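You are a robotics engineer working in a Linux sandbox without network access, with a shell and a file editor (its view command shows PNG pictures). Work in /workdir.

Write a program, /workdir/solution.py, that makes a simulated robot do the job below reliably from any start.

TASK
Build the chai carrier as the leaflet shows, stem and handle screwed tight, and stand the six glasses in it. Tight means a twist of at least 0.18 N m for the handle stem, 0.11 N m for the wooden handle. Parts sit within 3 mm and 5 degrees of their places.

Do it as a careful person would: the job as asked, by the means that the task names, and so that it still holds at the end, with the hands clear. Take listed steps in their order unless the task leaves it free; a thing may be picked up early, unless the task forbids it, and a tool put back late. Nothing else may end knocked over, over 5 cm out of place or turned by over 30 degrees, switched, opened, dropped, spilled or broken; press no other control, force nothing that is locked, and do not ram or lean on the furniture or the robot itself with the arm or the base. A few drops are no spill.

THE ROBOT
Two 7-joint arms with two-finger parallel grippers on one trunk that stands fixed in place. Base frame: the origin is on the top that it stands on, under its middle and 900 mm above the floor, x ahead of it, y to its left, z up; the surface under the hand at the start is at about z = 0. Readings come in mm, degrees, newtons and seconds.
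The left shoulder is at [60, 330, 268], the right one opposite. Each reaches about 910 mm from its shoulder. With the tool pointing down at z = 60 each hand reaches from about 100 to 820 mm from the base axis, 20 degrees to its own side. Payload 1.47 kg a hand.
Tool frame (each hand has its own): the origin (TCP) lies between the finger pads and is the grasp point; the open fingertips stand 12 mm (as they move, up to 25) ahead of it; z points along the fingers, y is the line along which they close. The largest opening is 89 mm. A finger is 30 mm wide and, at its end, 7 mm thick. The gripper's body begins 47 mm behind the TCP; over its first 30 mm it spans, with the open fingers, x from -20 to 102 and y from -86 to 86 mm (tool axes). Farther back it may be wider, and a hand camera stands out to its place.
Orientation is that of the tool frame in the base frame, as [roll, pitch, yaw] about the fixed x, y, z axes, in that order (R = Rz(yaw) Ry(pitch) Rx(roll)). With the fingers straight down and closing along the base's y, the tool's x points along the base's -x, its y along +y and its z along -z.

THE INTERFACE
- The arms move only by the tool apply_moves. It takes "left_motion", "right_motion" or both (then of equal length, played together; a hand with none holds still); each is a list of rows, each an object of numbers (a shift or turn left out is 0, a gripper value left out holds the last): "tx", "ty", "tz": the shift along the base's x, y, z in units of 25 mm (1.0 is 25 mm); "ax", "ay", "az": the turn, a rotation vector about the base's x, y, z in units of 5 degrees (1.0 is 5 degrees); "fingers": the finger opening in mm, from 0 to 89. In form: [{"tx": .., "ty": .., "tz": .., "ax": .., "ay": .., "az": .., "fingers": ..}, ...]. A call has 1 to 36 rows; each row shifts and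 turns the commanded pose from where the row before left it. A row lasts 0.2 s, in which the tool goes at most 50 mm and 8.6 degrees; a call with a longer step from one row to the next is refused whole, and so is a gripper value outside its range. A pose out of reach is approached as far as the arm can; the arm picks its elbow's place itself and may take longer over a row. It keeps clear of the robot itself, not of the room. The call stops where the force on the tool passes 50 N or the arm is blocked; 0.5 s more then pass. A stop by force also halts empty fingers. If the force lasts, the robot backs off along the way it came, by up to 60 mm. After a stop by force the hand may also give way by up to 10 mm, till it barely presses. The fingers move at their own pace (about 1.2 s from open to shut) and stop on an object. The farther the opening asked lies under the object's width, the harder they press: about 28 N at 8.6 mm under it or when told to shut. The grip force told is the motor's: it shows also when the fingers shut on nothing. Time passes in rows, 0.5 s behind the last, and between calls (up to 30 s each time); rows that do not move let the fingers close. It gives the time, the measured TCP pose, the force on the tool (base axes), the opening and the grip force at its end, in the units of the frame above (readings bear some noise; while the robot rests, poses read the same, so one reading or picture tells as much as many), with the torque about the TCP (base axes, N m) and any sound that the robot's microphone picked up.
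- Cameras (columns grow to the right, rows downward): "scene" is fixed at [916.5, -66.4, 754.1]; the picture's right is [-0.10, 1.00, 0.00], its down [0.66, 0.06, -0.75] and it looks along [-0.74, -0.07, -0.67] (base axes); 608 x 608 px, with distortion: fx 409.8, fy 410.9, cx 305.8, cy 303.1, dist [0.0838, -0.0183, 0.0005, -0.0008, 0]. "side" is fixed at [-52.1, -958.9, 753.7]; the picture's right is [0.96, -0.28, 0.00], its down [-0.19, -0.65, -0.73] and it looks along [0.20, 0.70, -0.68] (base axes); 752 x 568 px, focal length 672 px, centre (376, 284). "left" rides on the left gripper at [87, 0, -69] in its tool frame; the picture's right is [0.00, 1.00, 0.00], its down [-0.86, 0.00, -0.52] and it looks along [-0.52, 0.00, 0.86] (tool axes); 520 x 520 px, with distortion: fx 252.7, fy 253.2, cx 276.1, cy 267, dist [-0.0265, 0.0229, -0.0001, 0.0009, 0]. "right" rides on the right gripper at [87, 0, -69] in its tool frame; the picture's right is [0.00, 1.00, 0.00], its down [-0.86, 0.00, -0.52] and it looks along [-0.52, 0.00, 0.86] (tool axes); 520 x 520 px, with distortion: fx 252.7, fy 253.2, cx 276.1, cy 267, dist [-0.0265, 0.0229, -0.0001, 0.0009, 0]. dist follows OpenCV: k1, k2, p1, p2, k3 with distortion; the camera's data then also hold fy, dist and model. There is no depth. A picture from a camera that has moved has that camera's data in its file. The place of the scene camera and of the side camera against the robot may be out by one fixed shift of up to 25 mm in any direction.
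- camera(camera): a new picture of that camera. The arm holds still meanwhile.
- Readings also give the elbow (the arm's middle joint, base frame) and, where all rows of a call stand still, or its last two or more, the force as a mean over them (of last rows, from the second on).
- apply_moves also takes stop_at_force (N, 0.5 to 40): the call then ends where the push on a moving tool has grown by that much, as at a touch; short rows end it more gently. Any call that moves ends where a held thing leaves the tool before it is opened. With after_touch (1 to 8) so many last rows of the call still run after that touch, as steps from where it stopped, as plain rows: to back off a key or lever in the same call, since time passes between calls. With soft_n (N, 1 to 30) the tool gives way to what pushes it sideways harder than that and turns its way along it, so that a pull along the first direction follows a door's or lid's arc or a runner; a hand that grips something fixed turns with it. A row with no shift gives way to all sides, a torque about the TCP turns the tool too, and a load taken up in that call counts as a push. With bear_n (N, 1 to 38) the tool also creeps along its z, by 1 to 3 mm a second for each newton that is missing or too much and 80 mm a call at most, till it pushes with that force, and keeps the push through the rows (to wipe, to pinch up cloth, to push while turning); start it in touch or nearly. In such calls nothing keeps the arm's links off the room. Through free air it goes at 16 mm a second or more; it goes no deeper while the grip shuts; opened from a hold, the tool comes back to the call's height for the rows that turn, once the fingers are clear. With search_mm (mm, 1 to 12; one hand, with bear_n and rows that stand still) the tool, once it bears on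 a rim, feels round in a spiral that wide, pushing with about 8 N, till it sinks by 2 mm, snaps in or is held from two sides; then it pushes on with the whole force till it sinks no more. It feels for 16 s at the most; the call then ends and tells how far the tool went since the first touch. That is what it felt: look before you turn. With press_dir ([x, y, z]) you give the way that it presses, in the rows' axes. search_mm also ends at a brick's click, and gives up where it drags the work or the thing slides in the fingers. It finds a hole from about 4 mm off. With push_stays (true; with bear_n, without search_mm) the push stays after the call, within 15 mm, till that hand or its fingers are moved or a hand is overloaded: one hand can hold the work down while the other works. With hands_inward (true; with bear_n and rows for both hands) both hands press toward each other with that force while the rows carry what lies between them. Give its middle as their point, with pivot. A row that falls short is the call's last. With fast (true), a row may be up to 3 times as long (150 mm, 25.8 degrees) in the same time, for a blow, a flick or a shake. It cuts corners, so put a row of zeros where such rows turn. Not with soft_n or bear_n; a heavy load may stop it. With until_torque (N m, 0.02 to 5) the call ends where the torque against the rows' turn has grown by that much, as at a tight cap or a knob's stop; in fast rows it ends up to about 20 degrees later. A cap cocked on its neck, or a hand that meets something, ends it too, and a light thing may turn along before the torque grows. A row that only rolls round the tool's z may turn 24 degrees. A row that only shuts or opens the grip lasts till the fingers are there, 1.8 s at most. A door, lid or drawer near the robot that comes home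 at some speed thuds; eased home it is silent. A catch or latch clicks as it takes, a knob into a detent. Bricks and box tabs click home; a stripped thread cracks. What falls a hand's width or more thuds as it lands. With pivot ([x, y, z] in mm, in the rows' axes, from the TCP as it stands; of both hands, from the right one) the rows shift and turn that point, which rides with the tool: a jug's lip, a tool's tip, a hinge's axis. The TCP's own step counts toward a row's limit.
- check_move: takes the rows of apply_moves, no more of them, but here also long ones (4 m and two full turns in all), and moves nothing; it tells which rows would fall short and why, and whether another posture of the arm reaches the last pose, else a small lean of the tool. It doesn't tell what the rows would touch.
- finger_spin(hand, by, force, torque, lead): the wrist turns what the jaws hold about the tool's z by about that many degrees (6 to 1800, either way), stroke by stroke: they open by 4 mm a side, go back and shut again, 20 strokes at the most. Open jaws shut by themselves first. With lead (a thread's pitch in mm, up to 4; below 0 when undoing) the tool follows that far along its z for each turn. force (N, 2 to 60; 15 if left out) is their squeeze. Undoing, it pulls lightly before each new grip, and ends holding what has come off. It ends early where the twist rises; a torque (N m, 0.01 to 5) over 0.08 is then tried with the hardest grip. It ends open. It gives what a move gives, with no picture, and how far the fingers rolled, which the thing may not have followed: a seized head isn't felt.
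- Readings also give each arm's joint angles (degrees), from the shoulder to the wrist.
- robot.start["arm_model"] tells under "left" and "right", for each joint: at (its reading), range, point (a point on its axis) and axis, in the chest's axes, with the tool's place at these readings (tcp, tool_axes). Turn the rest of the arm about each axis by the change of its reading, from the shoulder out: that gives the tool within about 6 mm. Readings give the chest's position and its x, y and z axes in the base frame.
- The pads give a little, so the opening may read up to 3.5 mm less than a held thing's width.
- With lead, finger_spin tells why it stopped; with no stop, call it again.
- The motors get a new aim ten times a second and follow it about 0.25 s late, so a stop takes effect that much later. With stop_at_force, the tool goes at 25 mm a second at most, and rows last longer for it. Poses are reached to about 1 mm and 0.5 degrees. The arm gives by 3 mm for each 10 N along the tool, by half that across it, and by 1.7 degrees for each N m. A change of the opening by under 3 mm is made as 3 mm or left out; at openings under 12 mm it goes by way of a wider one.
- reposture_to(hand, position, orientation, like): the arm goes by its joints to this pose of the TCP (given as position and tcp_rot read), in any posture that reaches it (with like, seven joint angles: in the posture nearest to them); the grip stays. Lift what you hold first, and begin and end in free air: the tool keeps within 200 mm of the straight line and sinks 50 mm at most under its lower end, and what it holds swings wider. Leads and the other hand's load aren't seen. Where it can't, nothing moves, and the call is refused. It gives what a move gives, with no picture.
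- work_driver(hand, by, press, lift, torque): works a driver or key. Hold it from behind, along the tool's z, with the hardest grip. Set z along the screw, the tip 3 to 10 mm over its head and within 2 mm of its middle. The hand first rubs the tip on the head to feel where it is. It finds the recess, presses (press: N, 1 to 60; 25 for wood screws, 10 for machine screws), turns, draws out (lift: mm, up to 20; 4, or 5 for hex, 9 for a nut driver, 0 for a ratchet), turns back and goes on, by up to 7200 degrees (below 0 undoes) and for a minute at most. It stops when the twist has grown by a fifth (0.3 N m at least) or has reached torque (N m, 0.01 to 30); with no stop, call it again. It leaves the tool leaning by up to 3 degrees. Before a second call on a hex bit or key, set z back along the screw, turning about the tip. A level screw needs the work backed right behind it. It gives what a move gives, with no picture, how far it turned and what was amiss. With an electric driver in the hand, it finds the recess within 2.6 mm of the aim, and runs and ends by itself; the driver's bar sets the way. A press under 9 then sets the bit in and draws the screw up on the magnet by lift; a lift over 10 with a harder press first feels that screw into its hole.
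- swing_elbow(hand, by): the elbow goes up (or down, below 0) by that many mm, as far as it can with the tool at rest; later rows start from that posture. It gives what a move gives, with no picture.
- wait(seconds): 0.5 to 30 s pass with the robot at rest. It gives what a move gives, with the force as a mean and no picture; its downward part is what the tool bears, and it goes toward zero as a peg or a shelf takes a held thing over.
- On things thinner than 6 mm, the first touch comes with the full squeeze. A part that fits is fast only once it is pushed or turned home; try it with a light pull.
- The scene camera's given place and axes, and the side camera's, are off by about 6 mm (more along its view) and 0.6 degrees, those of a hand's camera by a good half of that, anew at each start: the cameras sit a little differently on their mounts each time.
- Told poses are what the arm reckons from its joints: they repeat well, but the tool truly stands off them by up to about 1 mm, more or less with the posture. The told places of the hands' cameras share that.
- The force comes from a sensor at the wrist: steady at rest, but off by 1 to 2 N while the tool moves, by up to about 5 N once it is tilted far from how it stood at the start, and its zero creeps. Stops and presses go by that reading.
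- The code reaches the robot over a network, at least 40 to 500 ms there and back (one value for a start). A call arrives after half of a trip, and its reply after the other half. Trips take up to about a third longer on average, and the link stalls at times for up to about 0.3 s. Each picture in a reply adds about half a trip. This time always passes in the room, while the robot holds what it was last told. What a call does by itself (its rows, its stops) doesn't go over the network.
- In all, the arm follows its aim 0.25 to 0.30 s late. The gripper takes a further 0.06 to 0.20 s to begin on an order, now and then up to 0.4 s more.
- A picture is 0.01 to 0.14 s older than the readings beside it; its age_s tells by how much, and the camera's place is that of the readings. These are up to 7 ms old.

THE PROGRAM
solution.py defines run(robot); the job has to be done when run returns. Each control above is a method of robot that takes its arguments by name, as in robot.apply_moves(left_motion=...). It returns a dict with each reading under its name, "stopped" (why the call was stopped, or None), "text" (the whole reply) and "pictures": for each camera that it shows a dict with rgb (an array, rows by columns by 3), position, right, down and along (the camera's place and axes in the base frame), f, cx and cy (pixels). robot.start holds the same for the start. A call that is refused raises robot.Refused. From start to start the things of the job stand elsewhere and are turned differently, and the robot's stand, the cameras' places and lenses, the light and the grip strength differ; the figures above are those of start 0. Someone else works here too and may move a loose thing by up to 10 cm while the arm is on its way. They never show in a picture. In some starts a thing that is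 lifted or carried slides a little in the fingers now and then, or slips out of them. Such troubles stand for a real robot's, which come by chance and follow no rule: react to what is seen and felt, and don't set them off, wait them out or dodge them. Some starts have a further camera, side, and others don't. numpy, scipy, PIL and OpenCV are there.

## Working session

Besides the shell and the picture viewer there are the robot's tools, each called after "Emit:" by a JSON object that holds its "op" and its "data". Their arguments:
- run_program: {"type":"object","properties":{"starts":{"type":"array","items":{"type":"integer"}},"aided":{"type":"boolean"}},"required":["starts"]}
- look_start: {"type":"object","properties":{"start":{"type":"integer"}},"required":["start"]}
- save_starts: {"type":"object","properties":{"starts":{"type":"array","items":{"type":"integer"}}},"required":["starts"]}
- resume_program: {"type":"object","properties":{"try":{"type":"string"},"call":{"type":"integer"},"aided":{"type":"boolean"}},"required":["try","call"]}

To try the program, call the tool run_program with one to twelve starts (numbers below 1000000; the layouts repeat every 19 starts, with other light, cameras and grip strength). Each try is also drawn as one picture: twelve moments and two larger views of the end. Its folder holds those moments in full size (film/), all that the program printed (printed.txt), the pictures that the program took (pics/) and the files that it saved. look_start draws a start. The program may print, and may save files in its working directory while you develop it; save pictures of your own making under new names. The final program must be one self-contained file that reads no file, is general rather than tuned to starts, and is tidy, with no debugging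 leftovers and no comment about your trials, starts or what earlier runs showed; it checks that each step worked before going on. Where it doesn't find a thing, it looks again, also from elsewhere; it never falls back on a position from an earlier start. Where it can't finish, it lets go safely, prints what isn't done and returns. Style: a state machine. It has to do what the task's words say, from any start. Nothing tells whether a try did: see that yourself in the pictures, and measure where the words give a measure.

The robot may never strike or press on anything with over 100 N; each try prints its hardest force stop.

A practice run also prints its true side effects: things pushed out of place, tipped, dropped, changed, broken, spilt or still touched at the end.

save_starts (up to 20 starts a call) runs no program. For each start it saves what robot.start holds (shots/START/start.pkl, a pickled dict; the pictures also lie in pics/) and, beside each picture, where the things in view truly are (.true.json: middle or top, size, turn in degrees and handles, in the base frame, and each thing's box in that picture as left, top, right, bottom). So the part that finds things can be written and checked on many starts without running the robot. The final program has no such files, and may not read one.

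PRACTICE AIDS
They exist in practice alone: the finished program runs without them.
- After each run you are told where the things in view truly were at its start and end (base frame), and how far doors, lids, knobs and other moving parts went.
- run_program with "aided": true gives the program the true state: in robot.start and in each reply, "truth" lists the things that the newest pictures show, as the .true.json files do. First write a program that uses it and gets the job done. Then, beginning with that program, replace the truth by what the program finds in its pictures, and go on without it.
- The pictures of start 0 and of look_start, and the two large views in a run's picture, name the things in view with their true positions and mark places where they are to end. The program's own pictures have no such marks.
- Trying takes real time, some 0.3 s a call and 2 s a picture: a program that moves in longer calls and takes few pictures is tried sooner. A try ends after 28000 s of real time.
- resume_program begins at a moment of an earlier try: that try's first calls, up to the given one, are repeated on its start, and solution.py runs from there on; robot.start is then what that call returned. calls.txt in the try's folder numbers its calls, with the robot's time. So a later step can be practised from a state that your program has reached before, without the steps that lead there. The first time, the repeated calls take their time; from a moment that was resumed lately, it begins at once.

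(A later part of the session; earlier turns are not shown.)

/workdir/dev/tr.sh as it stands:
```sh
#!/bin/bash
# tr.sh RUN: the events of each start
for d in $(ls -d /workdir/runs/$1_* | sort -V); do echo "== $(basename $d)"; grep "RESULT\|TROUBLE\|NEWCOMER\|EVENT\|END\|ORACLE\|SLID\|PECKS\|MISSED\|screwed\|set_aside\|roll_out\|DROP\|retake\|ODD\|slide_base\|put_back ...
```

```bash
cd /workdir; ls; dev/tr.sh 036 160 | head -80
```

```text
build.sh
dev
pics
runs
shots
solution.py
src
start0
tools_truth.py
== 036_start193
  63.4 set_aside stem[114. -68.  13.]
 115.1 set_aside stem[110. -90.  13.]
 288.7   PECKS [-0.8 -0.9]
 381.7   PECKS [-1.2  0.2]
 457.7   screwed stem turned 1456 yaw 82 -> 66 T [-0.08, 0.02, 0.29] z 133.1
 515.6 retake right glass[229.   3.  59.] [228.9   2.7  16. ]
 616.5 retake left glass[229.  80.  59.] [229.3  78.8  16. ]
 660.2 set_aside handle[ 429. -352.   32.]
 698.1   lowered 2.9 SLID [0.  0.2] F [ 0.3  0.2 -0.7]
 796.1   screwed handle turned 1432 yaw 82 -> 90 T [-0.02, 0.05, 0.17] z 168.9
 840.8 END troubles 0 real 1290 cpu 51
   refusals: 0
== 036_start202
  67.2 set_aside stem[ 148. -225.   13.]
 110.3 set_aside stem[410. -90.  13.]
 330.9   PECKS [1.2 0.3]
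 424.2   PECKS [-0.1  1.2]
 500.3   screwed stem turned 1455 yaw 127 -> 112 T [0.08, 0.07, 0.31] z 131.2
 565.2 retake right glass[ 232. -203.   58.] [ 231.8 -203.5   16. ]
 709.6 retake right glass[ 231. -282.   59.] [ 231.2 -281.4   16. ]
 810.4   PECKS None
 851.4   PECKS [0.3 2.4]
 942.6   screwed handle turned 1434 yaw -98 -> -92 T [0.02, 0.09, 0.19] z 168.4
 990.0 END troubles 0 real 1607 cpu 39
   refusals: 0
== 036_start205
  63.2 set_aside stem[400. 315.  13.]
 219.9   PECKS None
 263.9   PECKS [0.3 2.4]
 301.1   PECKS [-1.1 -0.5]
 346.2   PECKS [-0.1  1.2]
 388.9   PECKS [0. 0.]
 487.6   screwed stem turned 1451 yaw -158 -> -169 T [0.01, 0.08, 0.27] z 130.6
 680.5 retake right glass[ 222. -204.   58.] [ 222.2 -204.3   16. ]
 767.9   PECKS None
 839.4   PECKS [-1.7  3.2]
 921.4   screwed handle turned 1432 yaw -98 -> -90 T [0.06, 0.11, 0.18] z 167.9
 961.9 END troubles 0 real 1622 cpu 36
   refusals: 0
== 036_start208
  64.8 set_aside stem[261. 190.  13.]
 107.7 set_aside stem[261. 190.  13.]
 136.8 set_aside stem[261. 190.  13.]
 165.4 set_aside stem[261. 190.  13.]
 192.6 set_aside stem[261. 190.  13.]
 227.3 set_aside stem[200.  75.  13.]
 292.6   lowered 7.6 SLID [ 0.2 -0.1] F [ 0.  -0.5  0.1]
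 404.7   PECKS [-0.7  1. ]
 479.4   PECKS [-0.5  1.1]
 544.6   screwed stem turned 1445 yaw 67 -> 62 T [0.04, 0.05, 0.29] z 131.9
 698.3   EVENT apply_moves stopped in row 5 (left hand): the held thing left the tool; the commanded pose is now the measured one [] [245.3 285.9 220.1]
 698.3 TROUBLE in stand_glass : stopped in row 5 (left hand): the held thing left the tool; the commanded pose is now the measured one
 732.3 set_aside glass[217. 206.  24.]
 799.3 retake left glass[188. -59.  58.] [188.2 -58.8  16. ]
 873.7   PECKS [-2.3  0.8]
 952.9   screwed handle turned 1432 yaw -98 -> -90 T [0.05, 0.04, 0.17] z 169.5
 994.7 END troubles 1 real 1560 cpu 61
   refusals: 0
== 036_start209
  60.5 set_aside stem[ 420. -199.   13.]
 104.7 set_aside stem[155. 105.  13.]
 257.4   PECKS [-0.3 -1.2]
 280.0   EVENT apply_moves stopped in row 4 (right hand): the held thing left the tool; the commanded pose is now the measured one [] [ 429.1 -499.3  179.4]
 280.0 TROUBLE in fit_part : stopped in row 4 (right hand): the held thing left the tool; the commanded pose is now the measured one
 355.8   PECKS [-1.2 -0.3]
 392.6   PECKS [-0.  -1.2]
 492.6   screwed stem turned 1454 yaw 127 -> 113 T [0.01, -0.07, 0.27] z 130.9
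 514.5 TROUBLE in lower : the glass met something on its way down
 514.5 put_back right
 652.7 retake right glass[ 231. -119.   59.] [ 230.8 -118.6   16. ]
 743.5 retake right glass[ 231. -275.   59.] [ 230.5 -274.8   16. ]
 793.2   PECKS [-1.2  0.2]
 877.2   screwed handle turned 1438 yaw -98 -> -96 T [-0.1, -0.14, 0.19] z 170.0
 918.6 END troubles 2 real 1439 cpu 56
   refusals: 0
== 036_start210
  60.4 slide_base [219.7 -33.7   0. ]
  95.0 set_aside stem[111. 147.  13.]
 226.5   PECKS [-0.9 -0.8]
```

```bash
cd /workdir; export OMP_NUM_THREADS=1 OPENBLAS_NUM_THREADS=1; python dev/gl.py '036_*' | tail -20; wc -l src/*.py
```

```text
036_start193 [0.9 1.  1.2 1.3 1.4 3. ] tilts [0, 0, 0, 0, 0, 0]
036_start202 [0.7 0.9 1.1 1.8 2.4 2.9] tilts [0, 0, 0, 0, 0, 0]
036_start205 [0.5 1.  1.2 1.2 1.6 1.6] tilts [0, 0, 0, 0, 0, 0]
036_start208 [0.7 1.4 1.6 1.7 2.2 2.6] tilts [0, 0, 0, 0, 0, 0]
036_start209 [0.6 0.7 0.7 0.8 1.4 1.4] tilts [0, 0, 0, 0, 0, 0]
036_start210 [1.2 1.2 1.3 1.3 1.4 1.6] tilts [0, 0, 0, 0, 0, 0]
036_start213 [0.9 1.1 1.4 2.2 2.4 2.6] tilts [0, 0, 0, 0, 0, 0]
036_start215 [0.2 0.5 0.7 1.  1.2 1.8] tilts [0, 0, 0, 0, 0, 0]
036_start216 [0.8 0.9 1.  1.1 1.2 2.1] tilts [0, 0, 0, 0, 0, 0]
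036_start217 [0.5 1.1 1.3 1.5 1.6 1.8] tilts [0, 0, 0, 0, 0, 0]
036_start220 [0.7 0.8 0.9 1.1 1.4 3.2] tilts [0, 0, 0, 0, 0, 2]
036_start225 [0.6 0.7 0.9 1.4 2.2 2.2] tilts [0, 0, 0, 0, 0, 0]
72 [1.2 2.2 3.1] 5 2
   72 src/a_head.py
  164 src/b_things.py
   98 src/c_body.py
  271 src/d_arm.py
  205 src/e_view.py
  187 src/f_plan.py
  188 src/g_eyes.py
  261 src/h_hands.py
  225 src/i_job.py
 1671 total/workdir/dev/gl.py:17: DeprecationWarning: Arrays of 2-dimensional vectors are deprecated. Use arrays of 3-dimensional vectors instead. (deprecated in NumPy 2.0)
  m=(L-N).mean(0); a+=np.cross(N,L-N-m).sum()/max(1,(N**2).sum()); m=(loc(p+b,a,c)-N).mean(0)
```

```bash
cd /workdir; cat dev/gl.py
```

```text
# gl.py RUNGLOB: how far the glasses end from their pads
import pickle,glob,sys,numpy as np
np.set_printoptions(precision=1,suppress=True,linewidth=200)
P=np.array([(x,y) for x in(0,-78,78) for y in(-44,44)]); C=np.array([(x,y) for x in(-118,118) for y in(-72,72)]+[(0,0)])
al=[]
for run in sorted(sum([glob.glob('runs/'+g) for g in sys.argv[1:]],[])):
    last={}
    for f in sorted(glob.glob(run+'/p*.pkl'))[::-1]:
        d=pickle.load(open(f,'rb')); T=d['truth'] or []
        g=[t for t in T if t['name']=='chai glass' and t['centre'][2]>55 and t['centre'][2]<62]
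        b=[t for t in T if t['name']=='carrier base']; p=[t for t in T if t['name']=='brass pillar']
        if len(g)==6 and b: break
    else: continue
    a=np.radians(b[0]['yaw']); c=np.array(b[0]['centre'][:2],float)
    def loc(ts,a,c): return (np.array([t['centre'][:2] for t in ts])-c)@np.array([[np.cos(a),-np.sin(a)],[np.sin(a),np.cos(a)]])
    L=loc(p+b,a,c); N=C[np.linalg.norm(L[:,None]-C,axis=2).argmin(1)]
    m=(L-N).mean(0); a+=np.cross(N,L-N-m).sum()/max(1,(N**2).sum()); m=(loc(p+b,a,c)-N).mean(0)
    L=loc(g,a,c)-m; e=L-P[np.linalg.norm(L[:,None]-P,axis=2).argmin(1)]; n=np.linalg.norm(e,axis=1); al+=list(n)
    print(run[5:],np.sort(n),'tilts',[t['tilt'] for t in g])
al=np.array(al); print(len(al),np.percentile(al,[50,90,99]),(al>2.5).sum(),(al>3).sum())
```

```bash
cd /workdir; cat src/a_head.py src/b_things.py
```

```text
"""Builds the chai carrier: pillars, rack, stem, six glasses, wooden handle.

Lengths are in mm, angles in degrees, poses are 4 x 4 matrices in the base frame.
"""
from collections import namedtuple
from contextlib import suppress

import cv2
import numpy as np
from scipy.ndimage import gaussian_filter, map_coordinates
from scipy.sparse.csgraph import dijkstra
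from scipy.spatial.transform import Rotation

UP = np.array([0., 0., 1.])


class Trouble(Exception):
    """A step did not work out; the state machine looks again and goes on."""


class Refusal(Trouble):
    """A move could not be begun."""


# ---------------------------------------------------------------- poses

def shift(x=0., y=0., z=0.):
    pose = np.eye(4)
    pose[:3, 3] = x, y, z
    return pose


def turn(x=0., y=0., z=0.):
    """The pose of a rotation vector."""
    pose = np.eye(4)
    pose[:3, :3] = Rotation.from_rotvec([x, y, z], degrees=True).as_matrix()
    return pose


def tool(yaw, lean=0.):
    """Fingers down; a positive lean raises the camera's side of the hand."""
    return turn(z=yaw) @ turn(y=lean + 180)


def inverse(pose):
    return np.linalg.inv(pose)


def apply(pose, points):
    """Maps points by one pose, or by each pose of a stack."""
    return points @ np.swapaxes(pose[..., :3, :3], -1, -2) + pose[..., None, :3, 3]


def heading(vector):
    return np.degrees(np.arctan2(vector[1], vector[0]))


def roll_pitch_yaw(pose):
    yaw = heading(pose[:, 0])
    rest = turn(z=-yaw) @ pose
    return np.array([heading((rest[1, 1], -rest[1, 2])), heading((rest[0, 0], -rest[2, 0])), yaw])


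def norm(vectors):
    return np.linalg.norm(vectors, axis=-1)


def circle(count):
    angles = np.arange(count) * 2 * np.pi / count
    return np.c_[np.cos(angles), np.sin(angles), np.zeros(count)]


# ---------------------------------------------------------------- the things

# A piece is a rectangle round the z axis, widened by a radius that changes with the height above the thing's foot.
Piece = namedtuple('Piece', 'heights radii material length width', defaults=(None, 0, 0))
SHAPES = {
    'base': [Piece((0, 16), (0, 0), 'teak', 130, 84), Piece((16, 78), (4, 4), 'brass')],
    'rack': [Piece((0, 6), (0, 0), 'pine', 130, 84)],
    'deck': [Piece((56, 62), (0, 0), 'pine', 130, 84)],  # the rack on its pillars, measured from the base's foot
    'pillar': [Piece((10, 50), (7, 7), 'brass'), Piece((50, 60), (4, 4), 'brass'), Piece((0, 10), (4, 4), 'brass')],
    'stem': [Piece((0, 4), (13.5, 13.5), 'brass'), Piece((4, 58), (8.5, 8.5), 'brass'),
             Piece((58, 78), (12, 12), 'brass'), Piece((78, 90), (3.5, 3.5), 'brass')],
    'handle': [Piece((14, 15.6, 19.5, 26.5, 30.4, 32), (.5, 4, 5.5, 5.5, 4, .5), 'teak', 4.5, 34),
               Piece((0, 14), (12, 12), 'brass')],
    'glass': [Piece((0, 85), (20, 29), 'glass')],
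    'brim': [Piece((84, 85), (29, 29), 'veil')],  # what shows best of a glass in the rack
    'rest': [Piece((0, 20), (0, 0), length=50, width=98)],
    'board': [Piece((0, 16), (0, 0), length=32, width=25)],
    'zone': [Piece((0, 100), (75, 75))],
    'column': [Piece((0, 14), (63, 63)), Piece((14, 270), (46, 46))],
    'mast': [Piece((0, 70), (46, 46)), Piece((70, 112), (0, 0), length=62, width=26), Piece((112, 800), (22, 22))],
}
PLATES = 'base', 'rack', 'deck'
CORNERS = np.array([(x, y, 16.) for x in (-118, 118) for y in (-72, 72)])
PADS = np.array([(x, y, 16.) for x in (0, -78, 78) for y in (-44, 44)])
# Where the feet of the parts belong on the base, in the leaflet's order.
SEATS = {'pillar': CORNERS - 10 * UP, 'rack': [56 * UP], 'stem': [62 * UP], 'glass': PADS, 'handle': [140 * UP]}
TWISTS = {'stem': .18, 'handle': .11}  # N m that count as tight
BOARD = 16  # the top of the board that the pillars and the handle come on
# For a thing on its side: how high its middle lies, where that is on its axis, and how far the axis dips.
LYING = {'pillar': (7, 30, 0), 'stem': (12.8, 45, 1.2), 'glass': (24.4, 42.5, -6), 'handle': (10.8, 23, 3)}


def lying(kind, place, direction):
    """The pose of a thing that lies with its middle over the place, its axis this way and its x axis upward."""
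    height, middle, dip = LYING[kind]
    return shift(place[0], place[1], height) @ turn(z=direction + 180) @ turn(y=-90 - dip) @ shift(z=-middle)


def rims(piece, count=24):
    """Points round a piece at each of its heights."""
    ring = circle(count)
    corners = np.clip(ring * (1.5 + 2 * max(piece.radii)), -1, 1) * (piece.length, piece.width, 0)
    return np.concatenate([corners + radius * ring + height * UP for height, radius in zip(piece.heights, piece.radii)])


class Thing:
    def __init__(self, kind, pose, pads=PADS):
        self.kind, self.pose, self.pieces = kind, pose, SHAPES[kind]
        self.pads = pads  # for a plate: where pads or open holes show on it
        self.points = np.concatenate([rims(piece) for piece in self.pieces])
        self.seat = None  # its pose on the base, once it is built in
        self.turned, self.tight = 0., False  # for the parts that are screwed on

    @property
    def place(self):
        return self.pose[:3, 3]

    @property
    def middle(self):
        return self.place + self.pose[:3, 2] * self.points[:, 2].max() / 2

    @property
    def upright(self):
        return self.pose[2, 2] > .9

    def likenesses(self, pose):
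        """The poses in which the thing looks as it does in this one."""
        round_about = pose[2, 2] > .9 and self.kind not in ('rack', 'handle')
        return [pose @ turn(z=angle) for angle in range(0, 360, 15 if round_about else 180)]

    def distance(self, points):
        """How far each point lies outside the thing."""
        x, y, z = np.moveaxis((points - self.place) @ self.pose[:3, :3], -1, 0)
        nearest = np.inf
        for heights, radii, _, length, width in self.pieces:
            flat = box_distance(abs(x) - length, abs(y) - width) - np.interp(z, heights, radii)
            nearest = np.minimum(nearest, box_distance(flat, np.maximum(heights[0] - z, z - heights[-1])))
        return nearest


def box_distance(a, b):
    return np.hypot(np.maximum(a, 0), np.maximum(b, 0)) + np.minimum(np.maximum(a, b), 0)


class World:
    """What is known of the table: the things on it, and how far out it is free."""

    AMPLE = 50
    OVER_ALL = 340  # a TCP height that clears all that stands on the table

    def __init__(self):
        self.things = []
        self.edge = 400.

    def all(self, kind):
        return [thing for thing in self.things if thing.kind == kind]

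    def one(self, kind):
        found = self.all(kind)
        if not found:
            raise Trouble(f'the {kind} was not found')
        return found[0]

    def loose(self, *kinds):
        return [thing for thing in self.things if thing.kind in kinds and thing.seat is None]

    def built(self, kind):
        return [thing for thing in self.all(kind) if thing.seat is not None]

    def open_seats(self, kind):
        """The poses on the base where a part of this kind is still wanted."""
        return [shift(*place) for place in SEATS[kind]
                if all(norm(place - thing.seat[:3, 3]) > 20 for thing in self.built(kind))]

    def due(self):
        """The kind of part that the leaflet asks for next, if any."""
        for kind in SEATS:
            if self.open_seats(kind) or kind in TWISTS and not self.one(kind).tight:
                return kind
        return None

    def carrier(self):
        return [thing for thing in self.things if thing.kind == 'base' or thing.seat is not None]

    def top(self):
        """The plate of the carrier that shows from above."""
        return Thing('deck' if self.built('rack') else 'base', self.one('base').pose,
                     [seat[:3, 3] for seat in self.open_seats('glass')])

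    def move(self, thing, pose):
        thing.pose = pose
        if thing.kind == 'base':
            for part in self.things:
                if part.seat is not None:
                    part.pose = pose @ part.seat

    def ground(self, places):
        """Places on the table, raised onto the board where that stands."""
        inside = np.any([board.distance(places + UP) < 0 for board in self.all('board')], 0)
        return places + BOARD * UP * inside[..., None]

    def beyond(self, poses):
        """How far poses lie out among the other things, where only a part that has rolled away can be."""
        return np.maximum(poses[..., 0, 3] - self.edge, 0)

    def room(self, centres, radii, ignore=()):
        """The least gap between each set of balls and the things."""
        gaps = np.full(centres.shape[:-1], 2. * self.AMPLE)
        low = centres[..., 2] - radii < 200 + self.AMPLE
        points, nearest = centres[low], gaps[low]
        for thing in self.things:
            if thing not in ignore:
                near = norm(points - thing.place) < norm(thing.points).max() + 2 * self.AMPLE
                nearest[near] = np.minimum(nearest[near], thing.distance(points[near]))
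        gaps[low] = nearest
        return np.minimum((gaps - radii).min(-1), self.AMPLE)

    def margin(self, centres, radii):
        """The least gap to the part of the table behind the parts, where the leaflet and other things stand."""
        x, z = centres[..., 0], centres[..., 2]
        gaps = np.minimum(box_distance(self.edge + 45 - x, z - 290), box_distance(self.edge + 20 - x, z - 45))
        return np.minimum((gaps - radii).min(-1), self.AMPLE)
```

```bash
cd /workdir; dev/tr.sh 036 160 | tail -n +78 | head -90
```

```text
  60.4 slide_base [219.7 -33.7   0. ]
  95.0 set_aside stem[111. 147.  13.]
 226.5   PECKS [-0.9 -0.8]
 263.3   PECKS [-1.2  0. ]
 295.8   lowered -5.4 SLID [-0.1  0.3] F [-0.2 -0.3  1. ]
 295.8 TROUBLE in insert : the rack finds nothing beneath it
 295.8 put_back right
 477.9   screwed stem turned 1452 yaw -113 -> -125 T [-0.01, 0.07, 0.25] z 131.5
 665.3 set_aside handle[ 430. -352.   32.]
 734.3   PECKS [-1.1 -0.4]
 810.4   screwed handle turned 1431 yaw 82 -> 91 T [0.06, 0.1, 0.13] z 168.6
 851.3 END troubles 1 real 1325 cpu 49
   refusals: 0
== 036_start213
  60.7 set_aside stem[ 393. -100.   13.]
  99.0 set_aside stem[ 350. -210.   13.]
 224.9   PECKS [-1.2 -0.3]
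 266.2   PECKS [0.3 1.1]
 334.7   PECKS [-0.5 -1.1]
 402.1   screwed stem turned 1453 yaw 157 -> 144 T [-0.01, 0.05, 0.27] z 132.2
 432.3 retake right glass[247. -86.  59.] [246.3 -86.   16. ]
 495.6 retake right glass[249.  -8.  58.] [249.  -8.  16.]
 536.2 retake right glass[160.  -5.  59.] [160.6  -5.1  16. ]
 583.6 retake left glass[ 242. -166.   58.] [ 242.  -165.4   16. ]
 639.7 retake right glass[ 157. -161.   58.] [ 156.2 -160.5   16. ]
 699.5   PECKS [-2.4  0.4]
 779.1   screwed handle turned 1566 yaw 82 -> -44 T [0.0, -0.03, 0.16] z 170.7
 819.4 END troubles 0 real 1337 cpu 43
   refusals: 0
== 036_start215
  66.8 set_aside stem[424. 322.  13.]
 111.7   lowered 2.8 SLID [ 0.5 -0.3] F [-0.1  0.1 -1. ]
 115.5 set_aside stem[110. -75.  13.]
 184.9   lowered 12.9 SLID [ 0.4 -0.2] F [0.1 0.  0.5]
 294.6   lowered 2.7 SLID [0.7 0.4] F [-0.1 -0.3  0.4]
 442.7   screwed stem turned 1446 yaw 142 -> 136 T [-0.02, -0.01, 0.28] z 131.4
 504.5 retake right glass[ 221. -105.   59.] [ 221.2 -105.4   16. ]
 549.2 retake right glass[313. -31.  59.] [312.9 -31.2  16. ]
 605.3 retake left glass[ 306. -190.   59.] [ 305.6 -190.    16. ]
 667.3 retake right glass[224. -27.  59.] [223.8 -27.4  16. ]
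 707.6   lowered 22.2 SLID [-1.  -0.2] F [-0.9 -0.4 -1.2]
 711.4 retake right glass[ 218. -183.   59.] [ 218.2 -183.3   16. ]
 845.2   screwed handle turned 1439 yaw -98 -> -97 T [0.04, -0.02, 0.19] z 168.7
 891.4 END troubles 0 real 1355 cpu 38
   refusals: 0
== 036_start216
  57.5 set_aside stem[  22. -157.   13.]
 106.5 set_aside stem[140. 105.  13.]
 181.2   PECKS [-1.2 -0.3]
 247.4   PECKS [-1.2  0. ]
 284.0   PECKS [-1.2  0. ]
 414.8   screwed stem turned 1452 yaw -173 -> 174 T [0.02, 0.09, 0.26] z 129.8
 572.3 retake right glass[ 260. -124.   59.] [ 259.9 -124.5   16. ]
 723.3   screwed handle turned 1436 yaw -98 -> -94 T [0.03, 0.03, 0.16] z 169.2
 765.0 END troubles 0 real 1208 cpu 40
   refusals: 0
== 036_start217
  72.0 slide_base [ 284.8 -197.2    0. ]
 113.1 set_aside stem[206. 193.  13.]
 157.4 set_aside stem[200. 135.  13.]
 251.7   PECKS [ 1.2 -0. ]
 332.9   PECKS [ 1.2 -0.3]
 378.3   PECKS [-0.3 -1.2]
 403.9   EVENT apply_moves stopped in row 4 (right hand): the held thing left the tool; the commanded pose is now the measured one [] [ 224.7 -536.7  169.9]
 403.9 TROUBLE in fit_part : stopped in row 4 (right hand): the held thing left the tool; the commanded pose is now the measured one
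 520.5   lowered 3.3 SLID [ 0.2 -0.3] F [ 0.3 -0.4  0.4]
 597.1   screwed stem turned 1449 yaw 127 -> 118 T [0.04, 0.08, 0.27] z 134.1
 752.5 retake right glass[ 326. -277.   58.] [ 325.7 -276.8   16. ]
 802.5 retake right glass[ 237. -276.   58.] [ 237.5 -276.4   16. ]
 938.1   screwed handle turned 1437 yaw -98 -> -95 T [0.05, 0.11, 0.18] z 169.9
 984.5 END troubles 1 real 1488 cpu 47
   refusals: 0
== 036_start220
  66.5 slide_base [ 285.  -193.8    0. ]
 103.4 set_aside stem[121. 129.  13.]
 135.3 TROUBLE in grasp : the fingers have no proper grip on the stem
 181.5 set_aside stem[206. 130.  13.]
 212.8   EVENT apply_moves stopped in row 5 (left hand): the held thing left the tool; the commanded pose is now the measured one [] [178.3 127.5 197.8]
 212.8 TROUBLE in set_aside : stopped in row 5 (left hand): the held thing left the tool; the commanded pose is now the measured one
 251.3 set_aside stem[154.  76.  13.]
 297.1 set_aside stem[110. -75.  13.]
 403.5   PECKS [-0.9  0.8]
 505.2   lowered 5.3 SLID [ 0.1 -0.2] F [-0.2 -0.4 -1.1]
 607.3   screwed stem turned 1450 yaw 142 -> 132 T [0.04, -0.11, 0.26] z 130.8
 637.6 retake right glass[ 329. -191.   58.] [ 328.5 -191.3   16. ]
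 737.6   lowered 11.1 SLID [ 0.3 -0.4] F [0.2 0.1 0.4]
 779.3   lowered 2.6 SLID [-0.2  0.5] F [-0.5 -0.6  0.5]
 812.9 retake right glass[ 242. -271.   58.] [ 241.7 -271.2   16. ]
 935.4   screwed handle turned 1434 yaw -98 -> -92 T [0.07, -0.02, 0.2] z 168.6
 977.9 END troubles 2 real 1433 cpu 58
```

```bash
cd /workdir; cat src/h_hands.py src/i_job.py
```

```text
# ---------------------------------------------------------------- handling the things

PITCH = 1.25  # of both threads
ROUND_ABOUT = [shift(*1.2 * ring * way) for ring in range(5) for way in circle(6 * ring or 1)]
TURNED_ABOUT = [turn(z=angle) for angle in (0, .4, -.4, .8, -.8)] + ROUND_ABOUT[1:7]
# How far above its seat each part meets a hole or a stud, and how it feels its way in there.
ENTRIES = {'pillar': [(10, ROUND_ABOUT)], 'rack': [(22, ROUND_ABOUT), (10, TURNED_ABOUT)],
           'stem': [(16, ROUND_ABOUT)], 'handle': [(12, ROUND_ABOUT)]}


class Hands:
    """Picking, placing, inserting and screwing, each checked by sight or by feel."""

    def __init__(self, world, eyes, planner):
        self.world, self.eyes, self.planner = world, eyes, planner

    def hover(self, arm, stations):
        """Brings the hand over the first of the stations that the arm can go down to."""
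        arm.other.park()
        for station in stations[:6]:
            with suppress(Refusal):
                arm.travel(station.posture, station.hover)
                if arm.reaches(station.pose):
                    return station
            arm.barred.append(station.posture)
        raise Trouble(f'the {arm.name} hand cannot get there')

    def approach(self, arm, thing, stations, short=0):
        """Looks at a thing from above a station and comes down, or so far short; returns that pose as now seen."""
        station = self.hover(arm, stations)
        on_thing = inverse(thing.pose) @ station.pose
        view = self.eyes.look(arm)
        seen = self.eyes.follow([view], thing)
        if seen is None:
            raise Trouble(f'the {thing.kind} is not where it was')
        self.world.move(thing, seen)
        if self.eyes.newcomers(view, thing.place):
            raise Trouble(f'a glass has been moved next to the {thing.kind}')
        pose = seen @ on_thing
        if (arm.glide(shift(z=station.hover[2, 3] - pose[2, 3]) @ pose, shift(z=42) @ pose)
                or arm.glide(shift(z=short) @ pose, pace=5, stop_at_force=7)):
            arm.barred.append(station.posture)
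            raise Trouble(f'the hand is stopped on its way down to the {thing.kind}')
        return pose

    def grasp(self, thing, plan):
        arm, grip = plan.arm, plan.grip
        arm.move(grip.opening)
        pose = self.approach(arm, thing, plan.picks)
        x, _, z = (inverse(arm.pose) @ pose)[:3, 3]
        arm.move(0 if grip.width < 20 else grip.width - 10)
        if abs(arm.opening - grip.width) > 5:
            raise Trouble(f'the fingers have no proper grip on the {thing.kind}')
        arm.load, arm.grip, arm.hold = thing, grip, shift(x, 0, z) @ inverse(grip.pose)

    def pick(self, thing, plan):
        arm = plan.arm
        self.grasp(thing, plan)
        thing.seat = None
        clear = arm.berth(thing) @ arm.aim
        arm.move(shift(z=3) @ arm.aim, shift(z=4) @ clear, shift(z=20) @ clear, pace=6)
        arm.rise(HANDLING[thing.kind].hover)

    def carry(self, arm, targets, onto=None):
        """Brings the load over the best of the (cost, pose) targets, on the table or on a thing; returns that pose."""
        for _ in range(4):
            frame = onto.pose if onto else np.eye(4)
            stations = self.planner.places(arm, arm.load, arm.grip._replace(pose=inverse(arm.hold)),
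                                           [(cost, frame @ pose) for cost, pose in targets])
            target = self.hover(arm, stations).pose @ arm.hold
            if not arm.holds():
                raise Trouble(f'the {arm.load.kind} has left the fingers')
            if arm.load.kind == 'rack':  # it fills the camera's view
                return inverse(frame) @ target
            view = self.eyes.look(arm)
            if onto and not self.eyes.follow_carrier([view]):
                raise Trouble('the carrier is not where it was')
            if not self.eyes.newcomers(view, target[:3, 3]):
                return inverse(frame) @ target
        raise Trouble(f'no place stays free for the {arm.load.kind}')

    def release(self, arm, pose, seat=None):
        thing = arm.load
        arm.load, thing.seat = None, seat
        self.world.move(thing, pose)
        arm.move(arm.grip.opening, shift(z=24) @ arm.aim, pace=8)
        arm.rise(HANDLING[thing.kind].hover)

    def lower(self, arm, pose):
        """Lowers the load till it touches; returns how far the hand then is above its place for the pose."""
        down = pose @ inverse(arm.hold)
        arm.move(shift(z=arm.aim[2, 3] - down[2, 3]) @ down, shift(z=min(48, arm.aim[2, 3] - down[2, 3])) @ down)
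        arm.glide(shift(z=8) @ down, pace=5, stop_at_force=3) or arm.glide(shift(z=-6) @ down, pace=2, stop_at_force=3)
        height = (arm.pose - down)[2, 3]
        if not arm.holds():
            raise Trouble(f'the {arm.load.kind} has left the fingers')
        if height > 24:
            raise Trouble(f'the {arm.load.kind} met something on its way down')
        return height

    def set_down(self, arm, pose, seat=None):
        self.lower(arm, pose)
        self.release(arm, pose, seat)

    def retake(self, arm, thing, pose):
        """Takes a thing that was just set down at a pose again, in the same grip, and lifts it a little."""
        down = pose @ inverse(arm.hold)
        arm.move(shift(z=42) @ down)
        arm.move(down, pace=5, stop_at_force=7)
        arm.move(arm.grip.width - 10)
        arm.load = thing
        arm.move(shift(z=8) @ down, pace=4)

    def gauge(self, arm, pose):
        """Touches the load down beside the pose at which it enters, to learn how far it has slid in the fingers."""
        if arm.load.kind == 'rack':
            self.eyes.inspect(arm)
        slid = self.lower(arm, shift(*9 * arm.aim[:3, 1]) @ pose)
        if slid < -5:
            raise Trouble(f'the {arm.load.kind} finds nothing beneath it')
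        arm.hold = shift(*-slid * arm.aim[2, :3]) @ arm.hold
        arm.move(shift(z=3) @ arm.aim)

    def enter(self, arm, pose, depth, offsets):
        """Pecks round about where the load goes in, so far above its pose; returns that pose as felt, or None."""
        push, torque = arm.push, arm.torque

        def touches():
            return arm.push - push > 3 or norm(arm.torque - torque) > .15

        for offset in offsets:
            entry = shift(z=depth) @ pose @ offset @ inverse(arm.hold)
            arm.move(shift(z=2.5) @ entry, shift(z=-3) @ entry, pace=1.5)
            if not touches():
                return pose @ offset
            arm.move(shift(z=5.5) @ arm.aim)
            if touches():
                break
        return None

    def insert(self, arm, pose):
        """Enters the load stage by stage, and anew with a wider search if that fails; returns its pose as felt."""
        stages = ENTRIES[arm.load.kind]
        for pecks in 19, 37, 61:
            self.gauge(arm, shift(z=stages[0][0]) @ pose)
            felt = pose
            for depth, offsets in stages:
                felt = None if felt is None else self.enter(arm, felt, depth, offsets[:pecks])
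            if felt is not None:
                return felt
            arm.move(shift(z=40) @ arm.aim, pace=8)
        raise Trouble(f'the {arm.load.kind} does not go in')

    def push_home(self, arm, pose, seat=None):
        free = arm.push
        arm.move(shift(z=-.8) @ pose @ inverse(arm.hold), pace=3)
        if arm.push - free > 12:
            raise Trouble(f'the {arm.load.kind} sticks on its way in')
        self.release(arm, pose, seat)

    def put_back(self, arm):
        """Puts the load down where it came from, or else on a free spot."""
        thing = arm.load
        arm.rise(HANDLING[thing.kind].hover, pace=10)
        targets = [(0, pose) for pose in thing.likenesses(arm.berth(thing) @ thing.pose)]
        if thing.kind not in ('base', 'rack'):
            targets += self.planner.standing_spots(thing, extra=200)
        pose = self.carry(arm, targets)
        if thing.kind == 'pillar' and thing.upright and norm(pose[:3, 3] - thing.place) < 1:
            self.push_home(arm, self.insert(arm, pose))
        else:
            self.set_down(arm, pose)

    def roll_out(self, thing):
        """Rolls or drags a toppled thing a little way into the open, under the closed fingertips."""
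        arm, stations, way = self.planner.roll(thing)
        arm.move(0)
        pose = self.approach(arm, thing, stations, short=12)
        lead = (apply(pose, fingertip(0) * UP[None])[0] - thing.middle) @ way
        stroke, share = (48, 1) if thing.kind == 'handle' else (26 - 2 * lead, .5)
        arm.glide(shift(z=-8) @ pose, pace=3, stop_at_force=3)
        arm.move(shift(z=-1) @ arm.aim)
        arm.glide(shift(*stroke * way) @ arm.aim, pace=4, stop_at_force=12)
        arm.rise(180, pace=15)
        thing.pose = shift(*share * stroke * way) @ thing.pose

    def set_aside(self, thing, avoid=()):
        """Moves a thing to a handier spot, or else what is in the way of that."""
        for _ in range(3):
            plan = thing.kind not in ('base', 'rack') and self.planner.relay(thing, avoid)
            if plan:
                self.pick(thing, plan)
                self.set_down(plan.arm, self.carry(plan.arm, plan.targets))
                return
            hindrance = thing.kind not in ('base', 'rack') and self.planner.hindrance(thing, self.planner.relay, avoid)
            if not hindrance:
                break
            thing, avoid = hindrance[0], [*avoid, *hindrance[1]]
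        if thing.upright:
            raise Trouble(f'no grip moves the {thing.kind}')
        self.roll_out(thing)

    def make_room(self, thing, targets, leans):
        """Helps a thing that can't be taken to its targets as matters stand."""
        self.set_aside(*self.planner.hindrance(thing, self.planner.plan, targets, leans) or [thing])

    def slide_base(self, pose):
        """Takes the base by its stud and moves it just above the table."""
        base = self.world.one('base')
        targets = [(0, pose) for pose in base.likenesses(pose)]
        plan = self.planner.plan(base, targets)
        if not plan:
            return self.make_room(base, targets, LEANS)
        arm, move = plan.arm, pose @ inverse(base.pose)
        self.grasp(base, plan)
        try:
            arm.move(shift(z=6) @ arm.aim, pace=3)
            arm.move(move @ arm.aim, pace=10)
            arm.glide(shift(z=-9) @ arm.aim, pace=2, stop_at_force=5)
        finally:
            self.release(arm, pose)

    def screw(self, arm):
        """Turns the part in the fingers down its thread, stroke by stroke, till the twist says that it is tight."""
        part, base = arm.load, self.world.one('base')
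        bar, wanted = part.kind == 'handle', 1.4 * TWISTS[part.kind]
        axis, free, resumed = arm.aim[:2, 3], arm.torque[2], part.turned != 0

        def centred():
            return shift(*axis, arm.aim[2, 3]) @ tool(heading(-arm.aim[:, 0]))

        def roll(angle, twist, **options):
            before = arm.pose
            stopped = arm.glide(*rolled(arm.aim, angle, PITCH), twist=twist, **options)
            angle = (heading(before[:, 0]) - heading(arm.pose[:, 0]) + 30) % 360 - 30
            part.turned += angle
            part.seat = part.seat @ turn(z=-angle)
            part.pose = base.pose @ part.seat
            return stopped

        for _ in range(24):
            stroke = min(arm.roll_room(1) - 30, 180 if bar else 270)
            brisk = part.turned + stroke < 3 * 360 and not resumed
            if stroke > 0 and roll(stroke, 20 if brisk else 8, until_torque=.52 * wanted + .02 * bar):
                for _ in range(10):
                    roll(3, 1)
                    if arm.torque[2] - free > wanted:
                        if part.turned < 2.5 * 360:
                            raise Trouble(f'the {part.kind} jams before it is down')
                        part.tight = True
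                        return
            top = shift(z=32 * bar) @ centred()
            back = rolled(top, -180 if bar else -min(arm.roll_room(-1), 285))
            arm.move(arm.grip.opening, centred(), top, *back, shift(z=-32 * bar) @ back[-1], twist=23)
            free = arm.torque[2]
            arm.move(arm.grip.width - 10)
            if not arm.holds():
                raise Trouble(f'the fingers have lost the {part.kind}')
        raise Trouble(f'the {part.kind} does not get tight')


# ---------------------------------------------------------------- the job

class Job:
    """The state machine. Each state does one piece of work and names the next state."""

    MOST_TROUBLES = 14
    MOST_STEPS = 90

    def __init__(self, robot):
        self.world, readings = World(), dict(robot.start)
        self.arms = right, left = [Arm(robot, name, readings, self.world) for name in ('right', 'left')]
        right.other, left.other = left, right
        self.eyes = Eyes(robot, self.world, self.arms)
        self.planner = Planner(self.world, self.arms)
        self.hands = Hands(self.world, self.eyes, self.planner)
        self.troubles = []

    def run(self):
        state = self.survey
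        for _ in range(self.MOST_STEPS):
            try:
                state = state()
            except Trouble as trouble:
                self.troubles.append(str(trouble))
                state = self.recover
            if state is None:
                return
            if len(self.troubles) > self.MOST_TROUBLES:
                break
        self.give_up()

    # Helpers

    def next_step(self):
        kind = self.world.due()
        if kind in TWISTS and self.world.built(kind):
            return self.screw_tight
        return {'pillar': self.fit_part, 'rack': self.fit_part, 'stem': self.start_thread, 'glass': self.stand_glass,
                'handle': self.start_thread, None: self.verify}[kind]

    def view_from(self, arm, choices):
        """A view from the cheapest of the (cost, pose) choices that the arm reaches, as a list of one or none."""
        costs, poses = zip(*choices)
        stations = arm.stations(poses, np.array(costs), arm.bulk(89), [], 0)
        return [self.eyes.look(arm)] if stations and self.hands.hover(arm, stations) else []

    def sweep(self, arm, x):
        """Views of the arm's side of the table from high up."""
        return [view for y in ((380, 170, -40) if arm.shoulder[1] > 0 else (-540, -330, -110))
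                for view in self.view_from(arm, [(cost, shift(x, y, 380) @ tool(yaw, lean)) for cost, yaw, lean in
                                                 ((0, 0, 15), (5, 20, 15), (5, -20, 15), (10, 180, 22))])]

    def circle_base(self, arm):
        """Three views of the base with the hand turned all round."""
        x, y, _ = self.world.one('base').place
        over = shift(np.clip(x, 250, 330), np.clip(y, arm.shoulder[1] - 510, arm.shoulder[1] + 510), 240)
        stations = arm.stations([over @ tool(yaw) for yaw in range(0, 360, 15)], 0, arm.bulk(89), [], 0)
        wound = 120 * np.sign(arm.shoulder[1])
        self.hands.hover(arm, sorted(stations, key=lambda station: station.cost + .3 * abs(station.posture[6] - wound)))
        views, step = [self.eyes.look(arm)], min(arm.roll_room(1) / 2, 120)
        for _ in range(2):
            arm.move(*rolled(arm.aim, step), twist=23)
            views.append(self.eyes.look(arm))
        return views

    def fetch(self, kind, seats, leans=LEANS):
        """Brings a loose part over one of the seats: the arm and that seat, or None if it had to make room first."""
        base = self.world.one('base')
        parts = sorted(self.world.loose(kind), key=lambda part: (not part.upright, norm(part.place - base.place)))
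        if not parts:
            raise Trouble(f'no loose {kind} was found')
        seats = [(0, pose) for seat in seats for pose in parts[0].likenesses(seat)]
        targets = [(0, base.pose @ seat) for _, seat in seats]
        ready = [part for part in parts if part.upright or kind == 'pillar']
        for part in ready:
            plan = self.planner.plan(part, targets, leans)
            if plan:
                if kind == 'rack':
                    self.hands.hover(plan.arm, plan.places)
                    self.confirm([self.eyes.look(plan.arm)])
                self.hands.pick(part, plan)
                return plan.arm, self.hands.carry(plan.arm, seats, base)
        if ready:
            self.hands.make_room(ready[0], targets, leans)
        else:
            self.hands.set_aside(parts[0])
        return None

    def confirm(self, views, *parts):
        """Checks that the carrier is in its place and the parts in their seats; returns how far off each one is."""
        if not self.eyes.follow_carrier(views):
            raise Trouble('the carrier is not where it was')
        offsets = [self.eyes.offset(views, part) for part in parts]
        for part, offset in zip(parts, offsets):
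            if offset is None:
                part.seat = None
                raise Trouble(f'the {part.kind} does not show in its seat')
        return offsets

    # States

    def survey(self):
        """Looks the table over with both hands, again from elsewhere if something is missing."""
        views = []
        for x in 330, 230:
            for arm in self.arms[::-1]:
                views += self.sweep(arm, x)
                self.eyes.find_carrier(views)
                if arm not in self.eyes.calibrated and self.world.all('base'):
                    views += self.circle_base(arm)
                    self.eyes.calibrate(arm, views)
            if len(self.eyes.calibrated) == 2 and self.eyes.find_parts(views):
                break
        return self.next_step() if self.world.built('pillar') else self.clear_site

    def clear_site(self):
        """Sees to it that all seats on the base are in reach, and stands the stem up while there is room for that."""
        pose, in_way = self.planner.site()
        lying_stems = [stem for stem in self.world.loose('stem') if not stem.upright]
        if in_way:
            self.hands.set_aside(in_way[0], [Thing('base', pose)])
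        elif not np.allclose(pose, self.world.one('base').pose, atol=.01):
            self.hands.slide_base(pose)
        elif lying_stems:
            self.hands.set_aside(lying_stems[0])
        else:
            return self.next_step()
        return self.clear_site

    def fit_part(self):
        """Sets a pillar in its hole, or the rack on the pillars."""
        kind = self.world.due()
        brought = self.fetch(kind, self.world.open_seats(kind))
        if brought:
            arm, seat = brought
            part = arm.load
            self.hands.push_home(arm, self.hands.insert(arm, self.world.one('base').pose @ seat), seat)
            self.confirm([self.eyes.look(arm)], part)
        return self.next_step()

    def start_thread(self):
        """Sets the stem or the handle on its stud, so that the handle will end along the carrier."""
        kind = self.world.due()
        brought = self.fetch(kind, [seat @ turn(z=82) for seat in self.world.open_seats(kind)], leans=(0,))
        if brought:
            arm, seat = brought
            pose = self.hands.insert(arm, self.world.one('base').pose @ seat)
            arm.glide(pose @ inverse(arm.hold), pace=1, stop_at_force=4)
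            arm.move(shift(z=-1.5) @ arm.aim)
            arm.load.seat = seat
            self.world.move(arm.load, pose)
            if norm((arm.hold @ arm.grip.pose)[:3, 3]) > 4:
                self.hands.release(arm, shift(z=5) @ pose, seat)
        return self.next_step()

    def screw_tight(self):
        part = self.world.one(self.world.due())
        arm = next((arm for arm in self.arms if arm.load is part), None)
        if arm is None:
            plan = self.planner.plan(part, [(0, pose) for pose in part.likenesses(part.pose)], leans=(0,))
            if not plan:
                raise Trouble(f'no grip turns the {part.kind}')
            self.hands.grasp(part, plan)
            arm = plan.arm
        try:
            self.hands.screw(arm)
        finally:
            self.hands.release(arm, part.pose, part.seat)
        return self.next_step()

    def stand_glass(self):
        """Stands a glass in the rack, and sets it down anew while it shows off the middle of its hole."""
        seats = self.world.open_seats('glass')
        middle = [seat for seat in seats if seat[0, 3] == 0]
        brought = self.fetch('glass', middle or seats)
        if brought:
            arm, seat = brought
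            glass, pose = arm.load, self.world.one('base').pose @ seat
            for last in False, False, True:
                self.hands.set_down(arm, pose, seat)
                offset, = self.confirm([self.eyes.look(arm)], glass)
                if last or norm(offset) < 1.5:
                    break
                self.hands.retake(arm, glass, pose)
                pose = shift(*-offset) @ pose
        return self.next_step()

    def verify(self):
        """Looks the finished carrier over and takes the hands away."""
        self.confirm([view for arm in self.arms for view in self.sweep(arm, 330)], *self.world.built('glass'))
        for arm in self.arms:
            arm.park()
        print('The chai carrier is built and the six glasses stand in it.')

    def recover(self):
        """Frees and raises the hands after a trouble."""
        for arm in self.arms:
            if arm.load and arm.holds() and arm.load.seat is None:
                self.hands.put_back(arm)
            arm.load = None
            if arm.aim[2, 3] < 200:
                arm.glide(min(arm.opening + 10, 89), shift(z=24) @ arm.aim, pace=8)
            with suppress(Trouble):
                arm.rise(240)
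        return self.survey

    def give_up(self):
        """Lets go of what the hands hold, on whatever is below, and tells what is left."""
        for arm in self.arms:
            try:
                if arm.load:
                    arm.glide(shift(z=10 - arm.aim[2, 3]) @ arm.aim, pace=5, stop_at_force=4)
                    arm.glide(arm.grip.opening)
                    arm.load = None
                arm.rise(250, pace=15)
            except Trouble as trouble:
                self.troubles.append(str(trouble))
        left = [f'{kind} ({len(self.world.open_seats(kind))})' for kind in SEATS if self.world.open_seats(kind)]
        left += [f'tightening the {kind}' for kind in TWISTS if not any(part.tight for part in self.world.built(kind))]
        print('Not done:', ', '.join(left) or 'parking the arms')
        print('Last troubles:', '; '.join(self.troubles[-3:]))


def run(robot):
    Job(robot).run()
```

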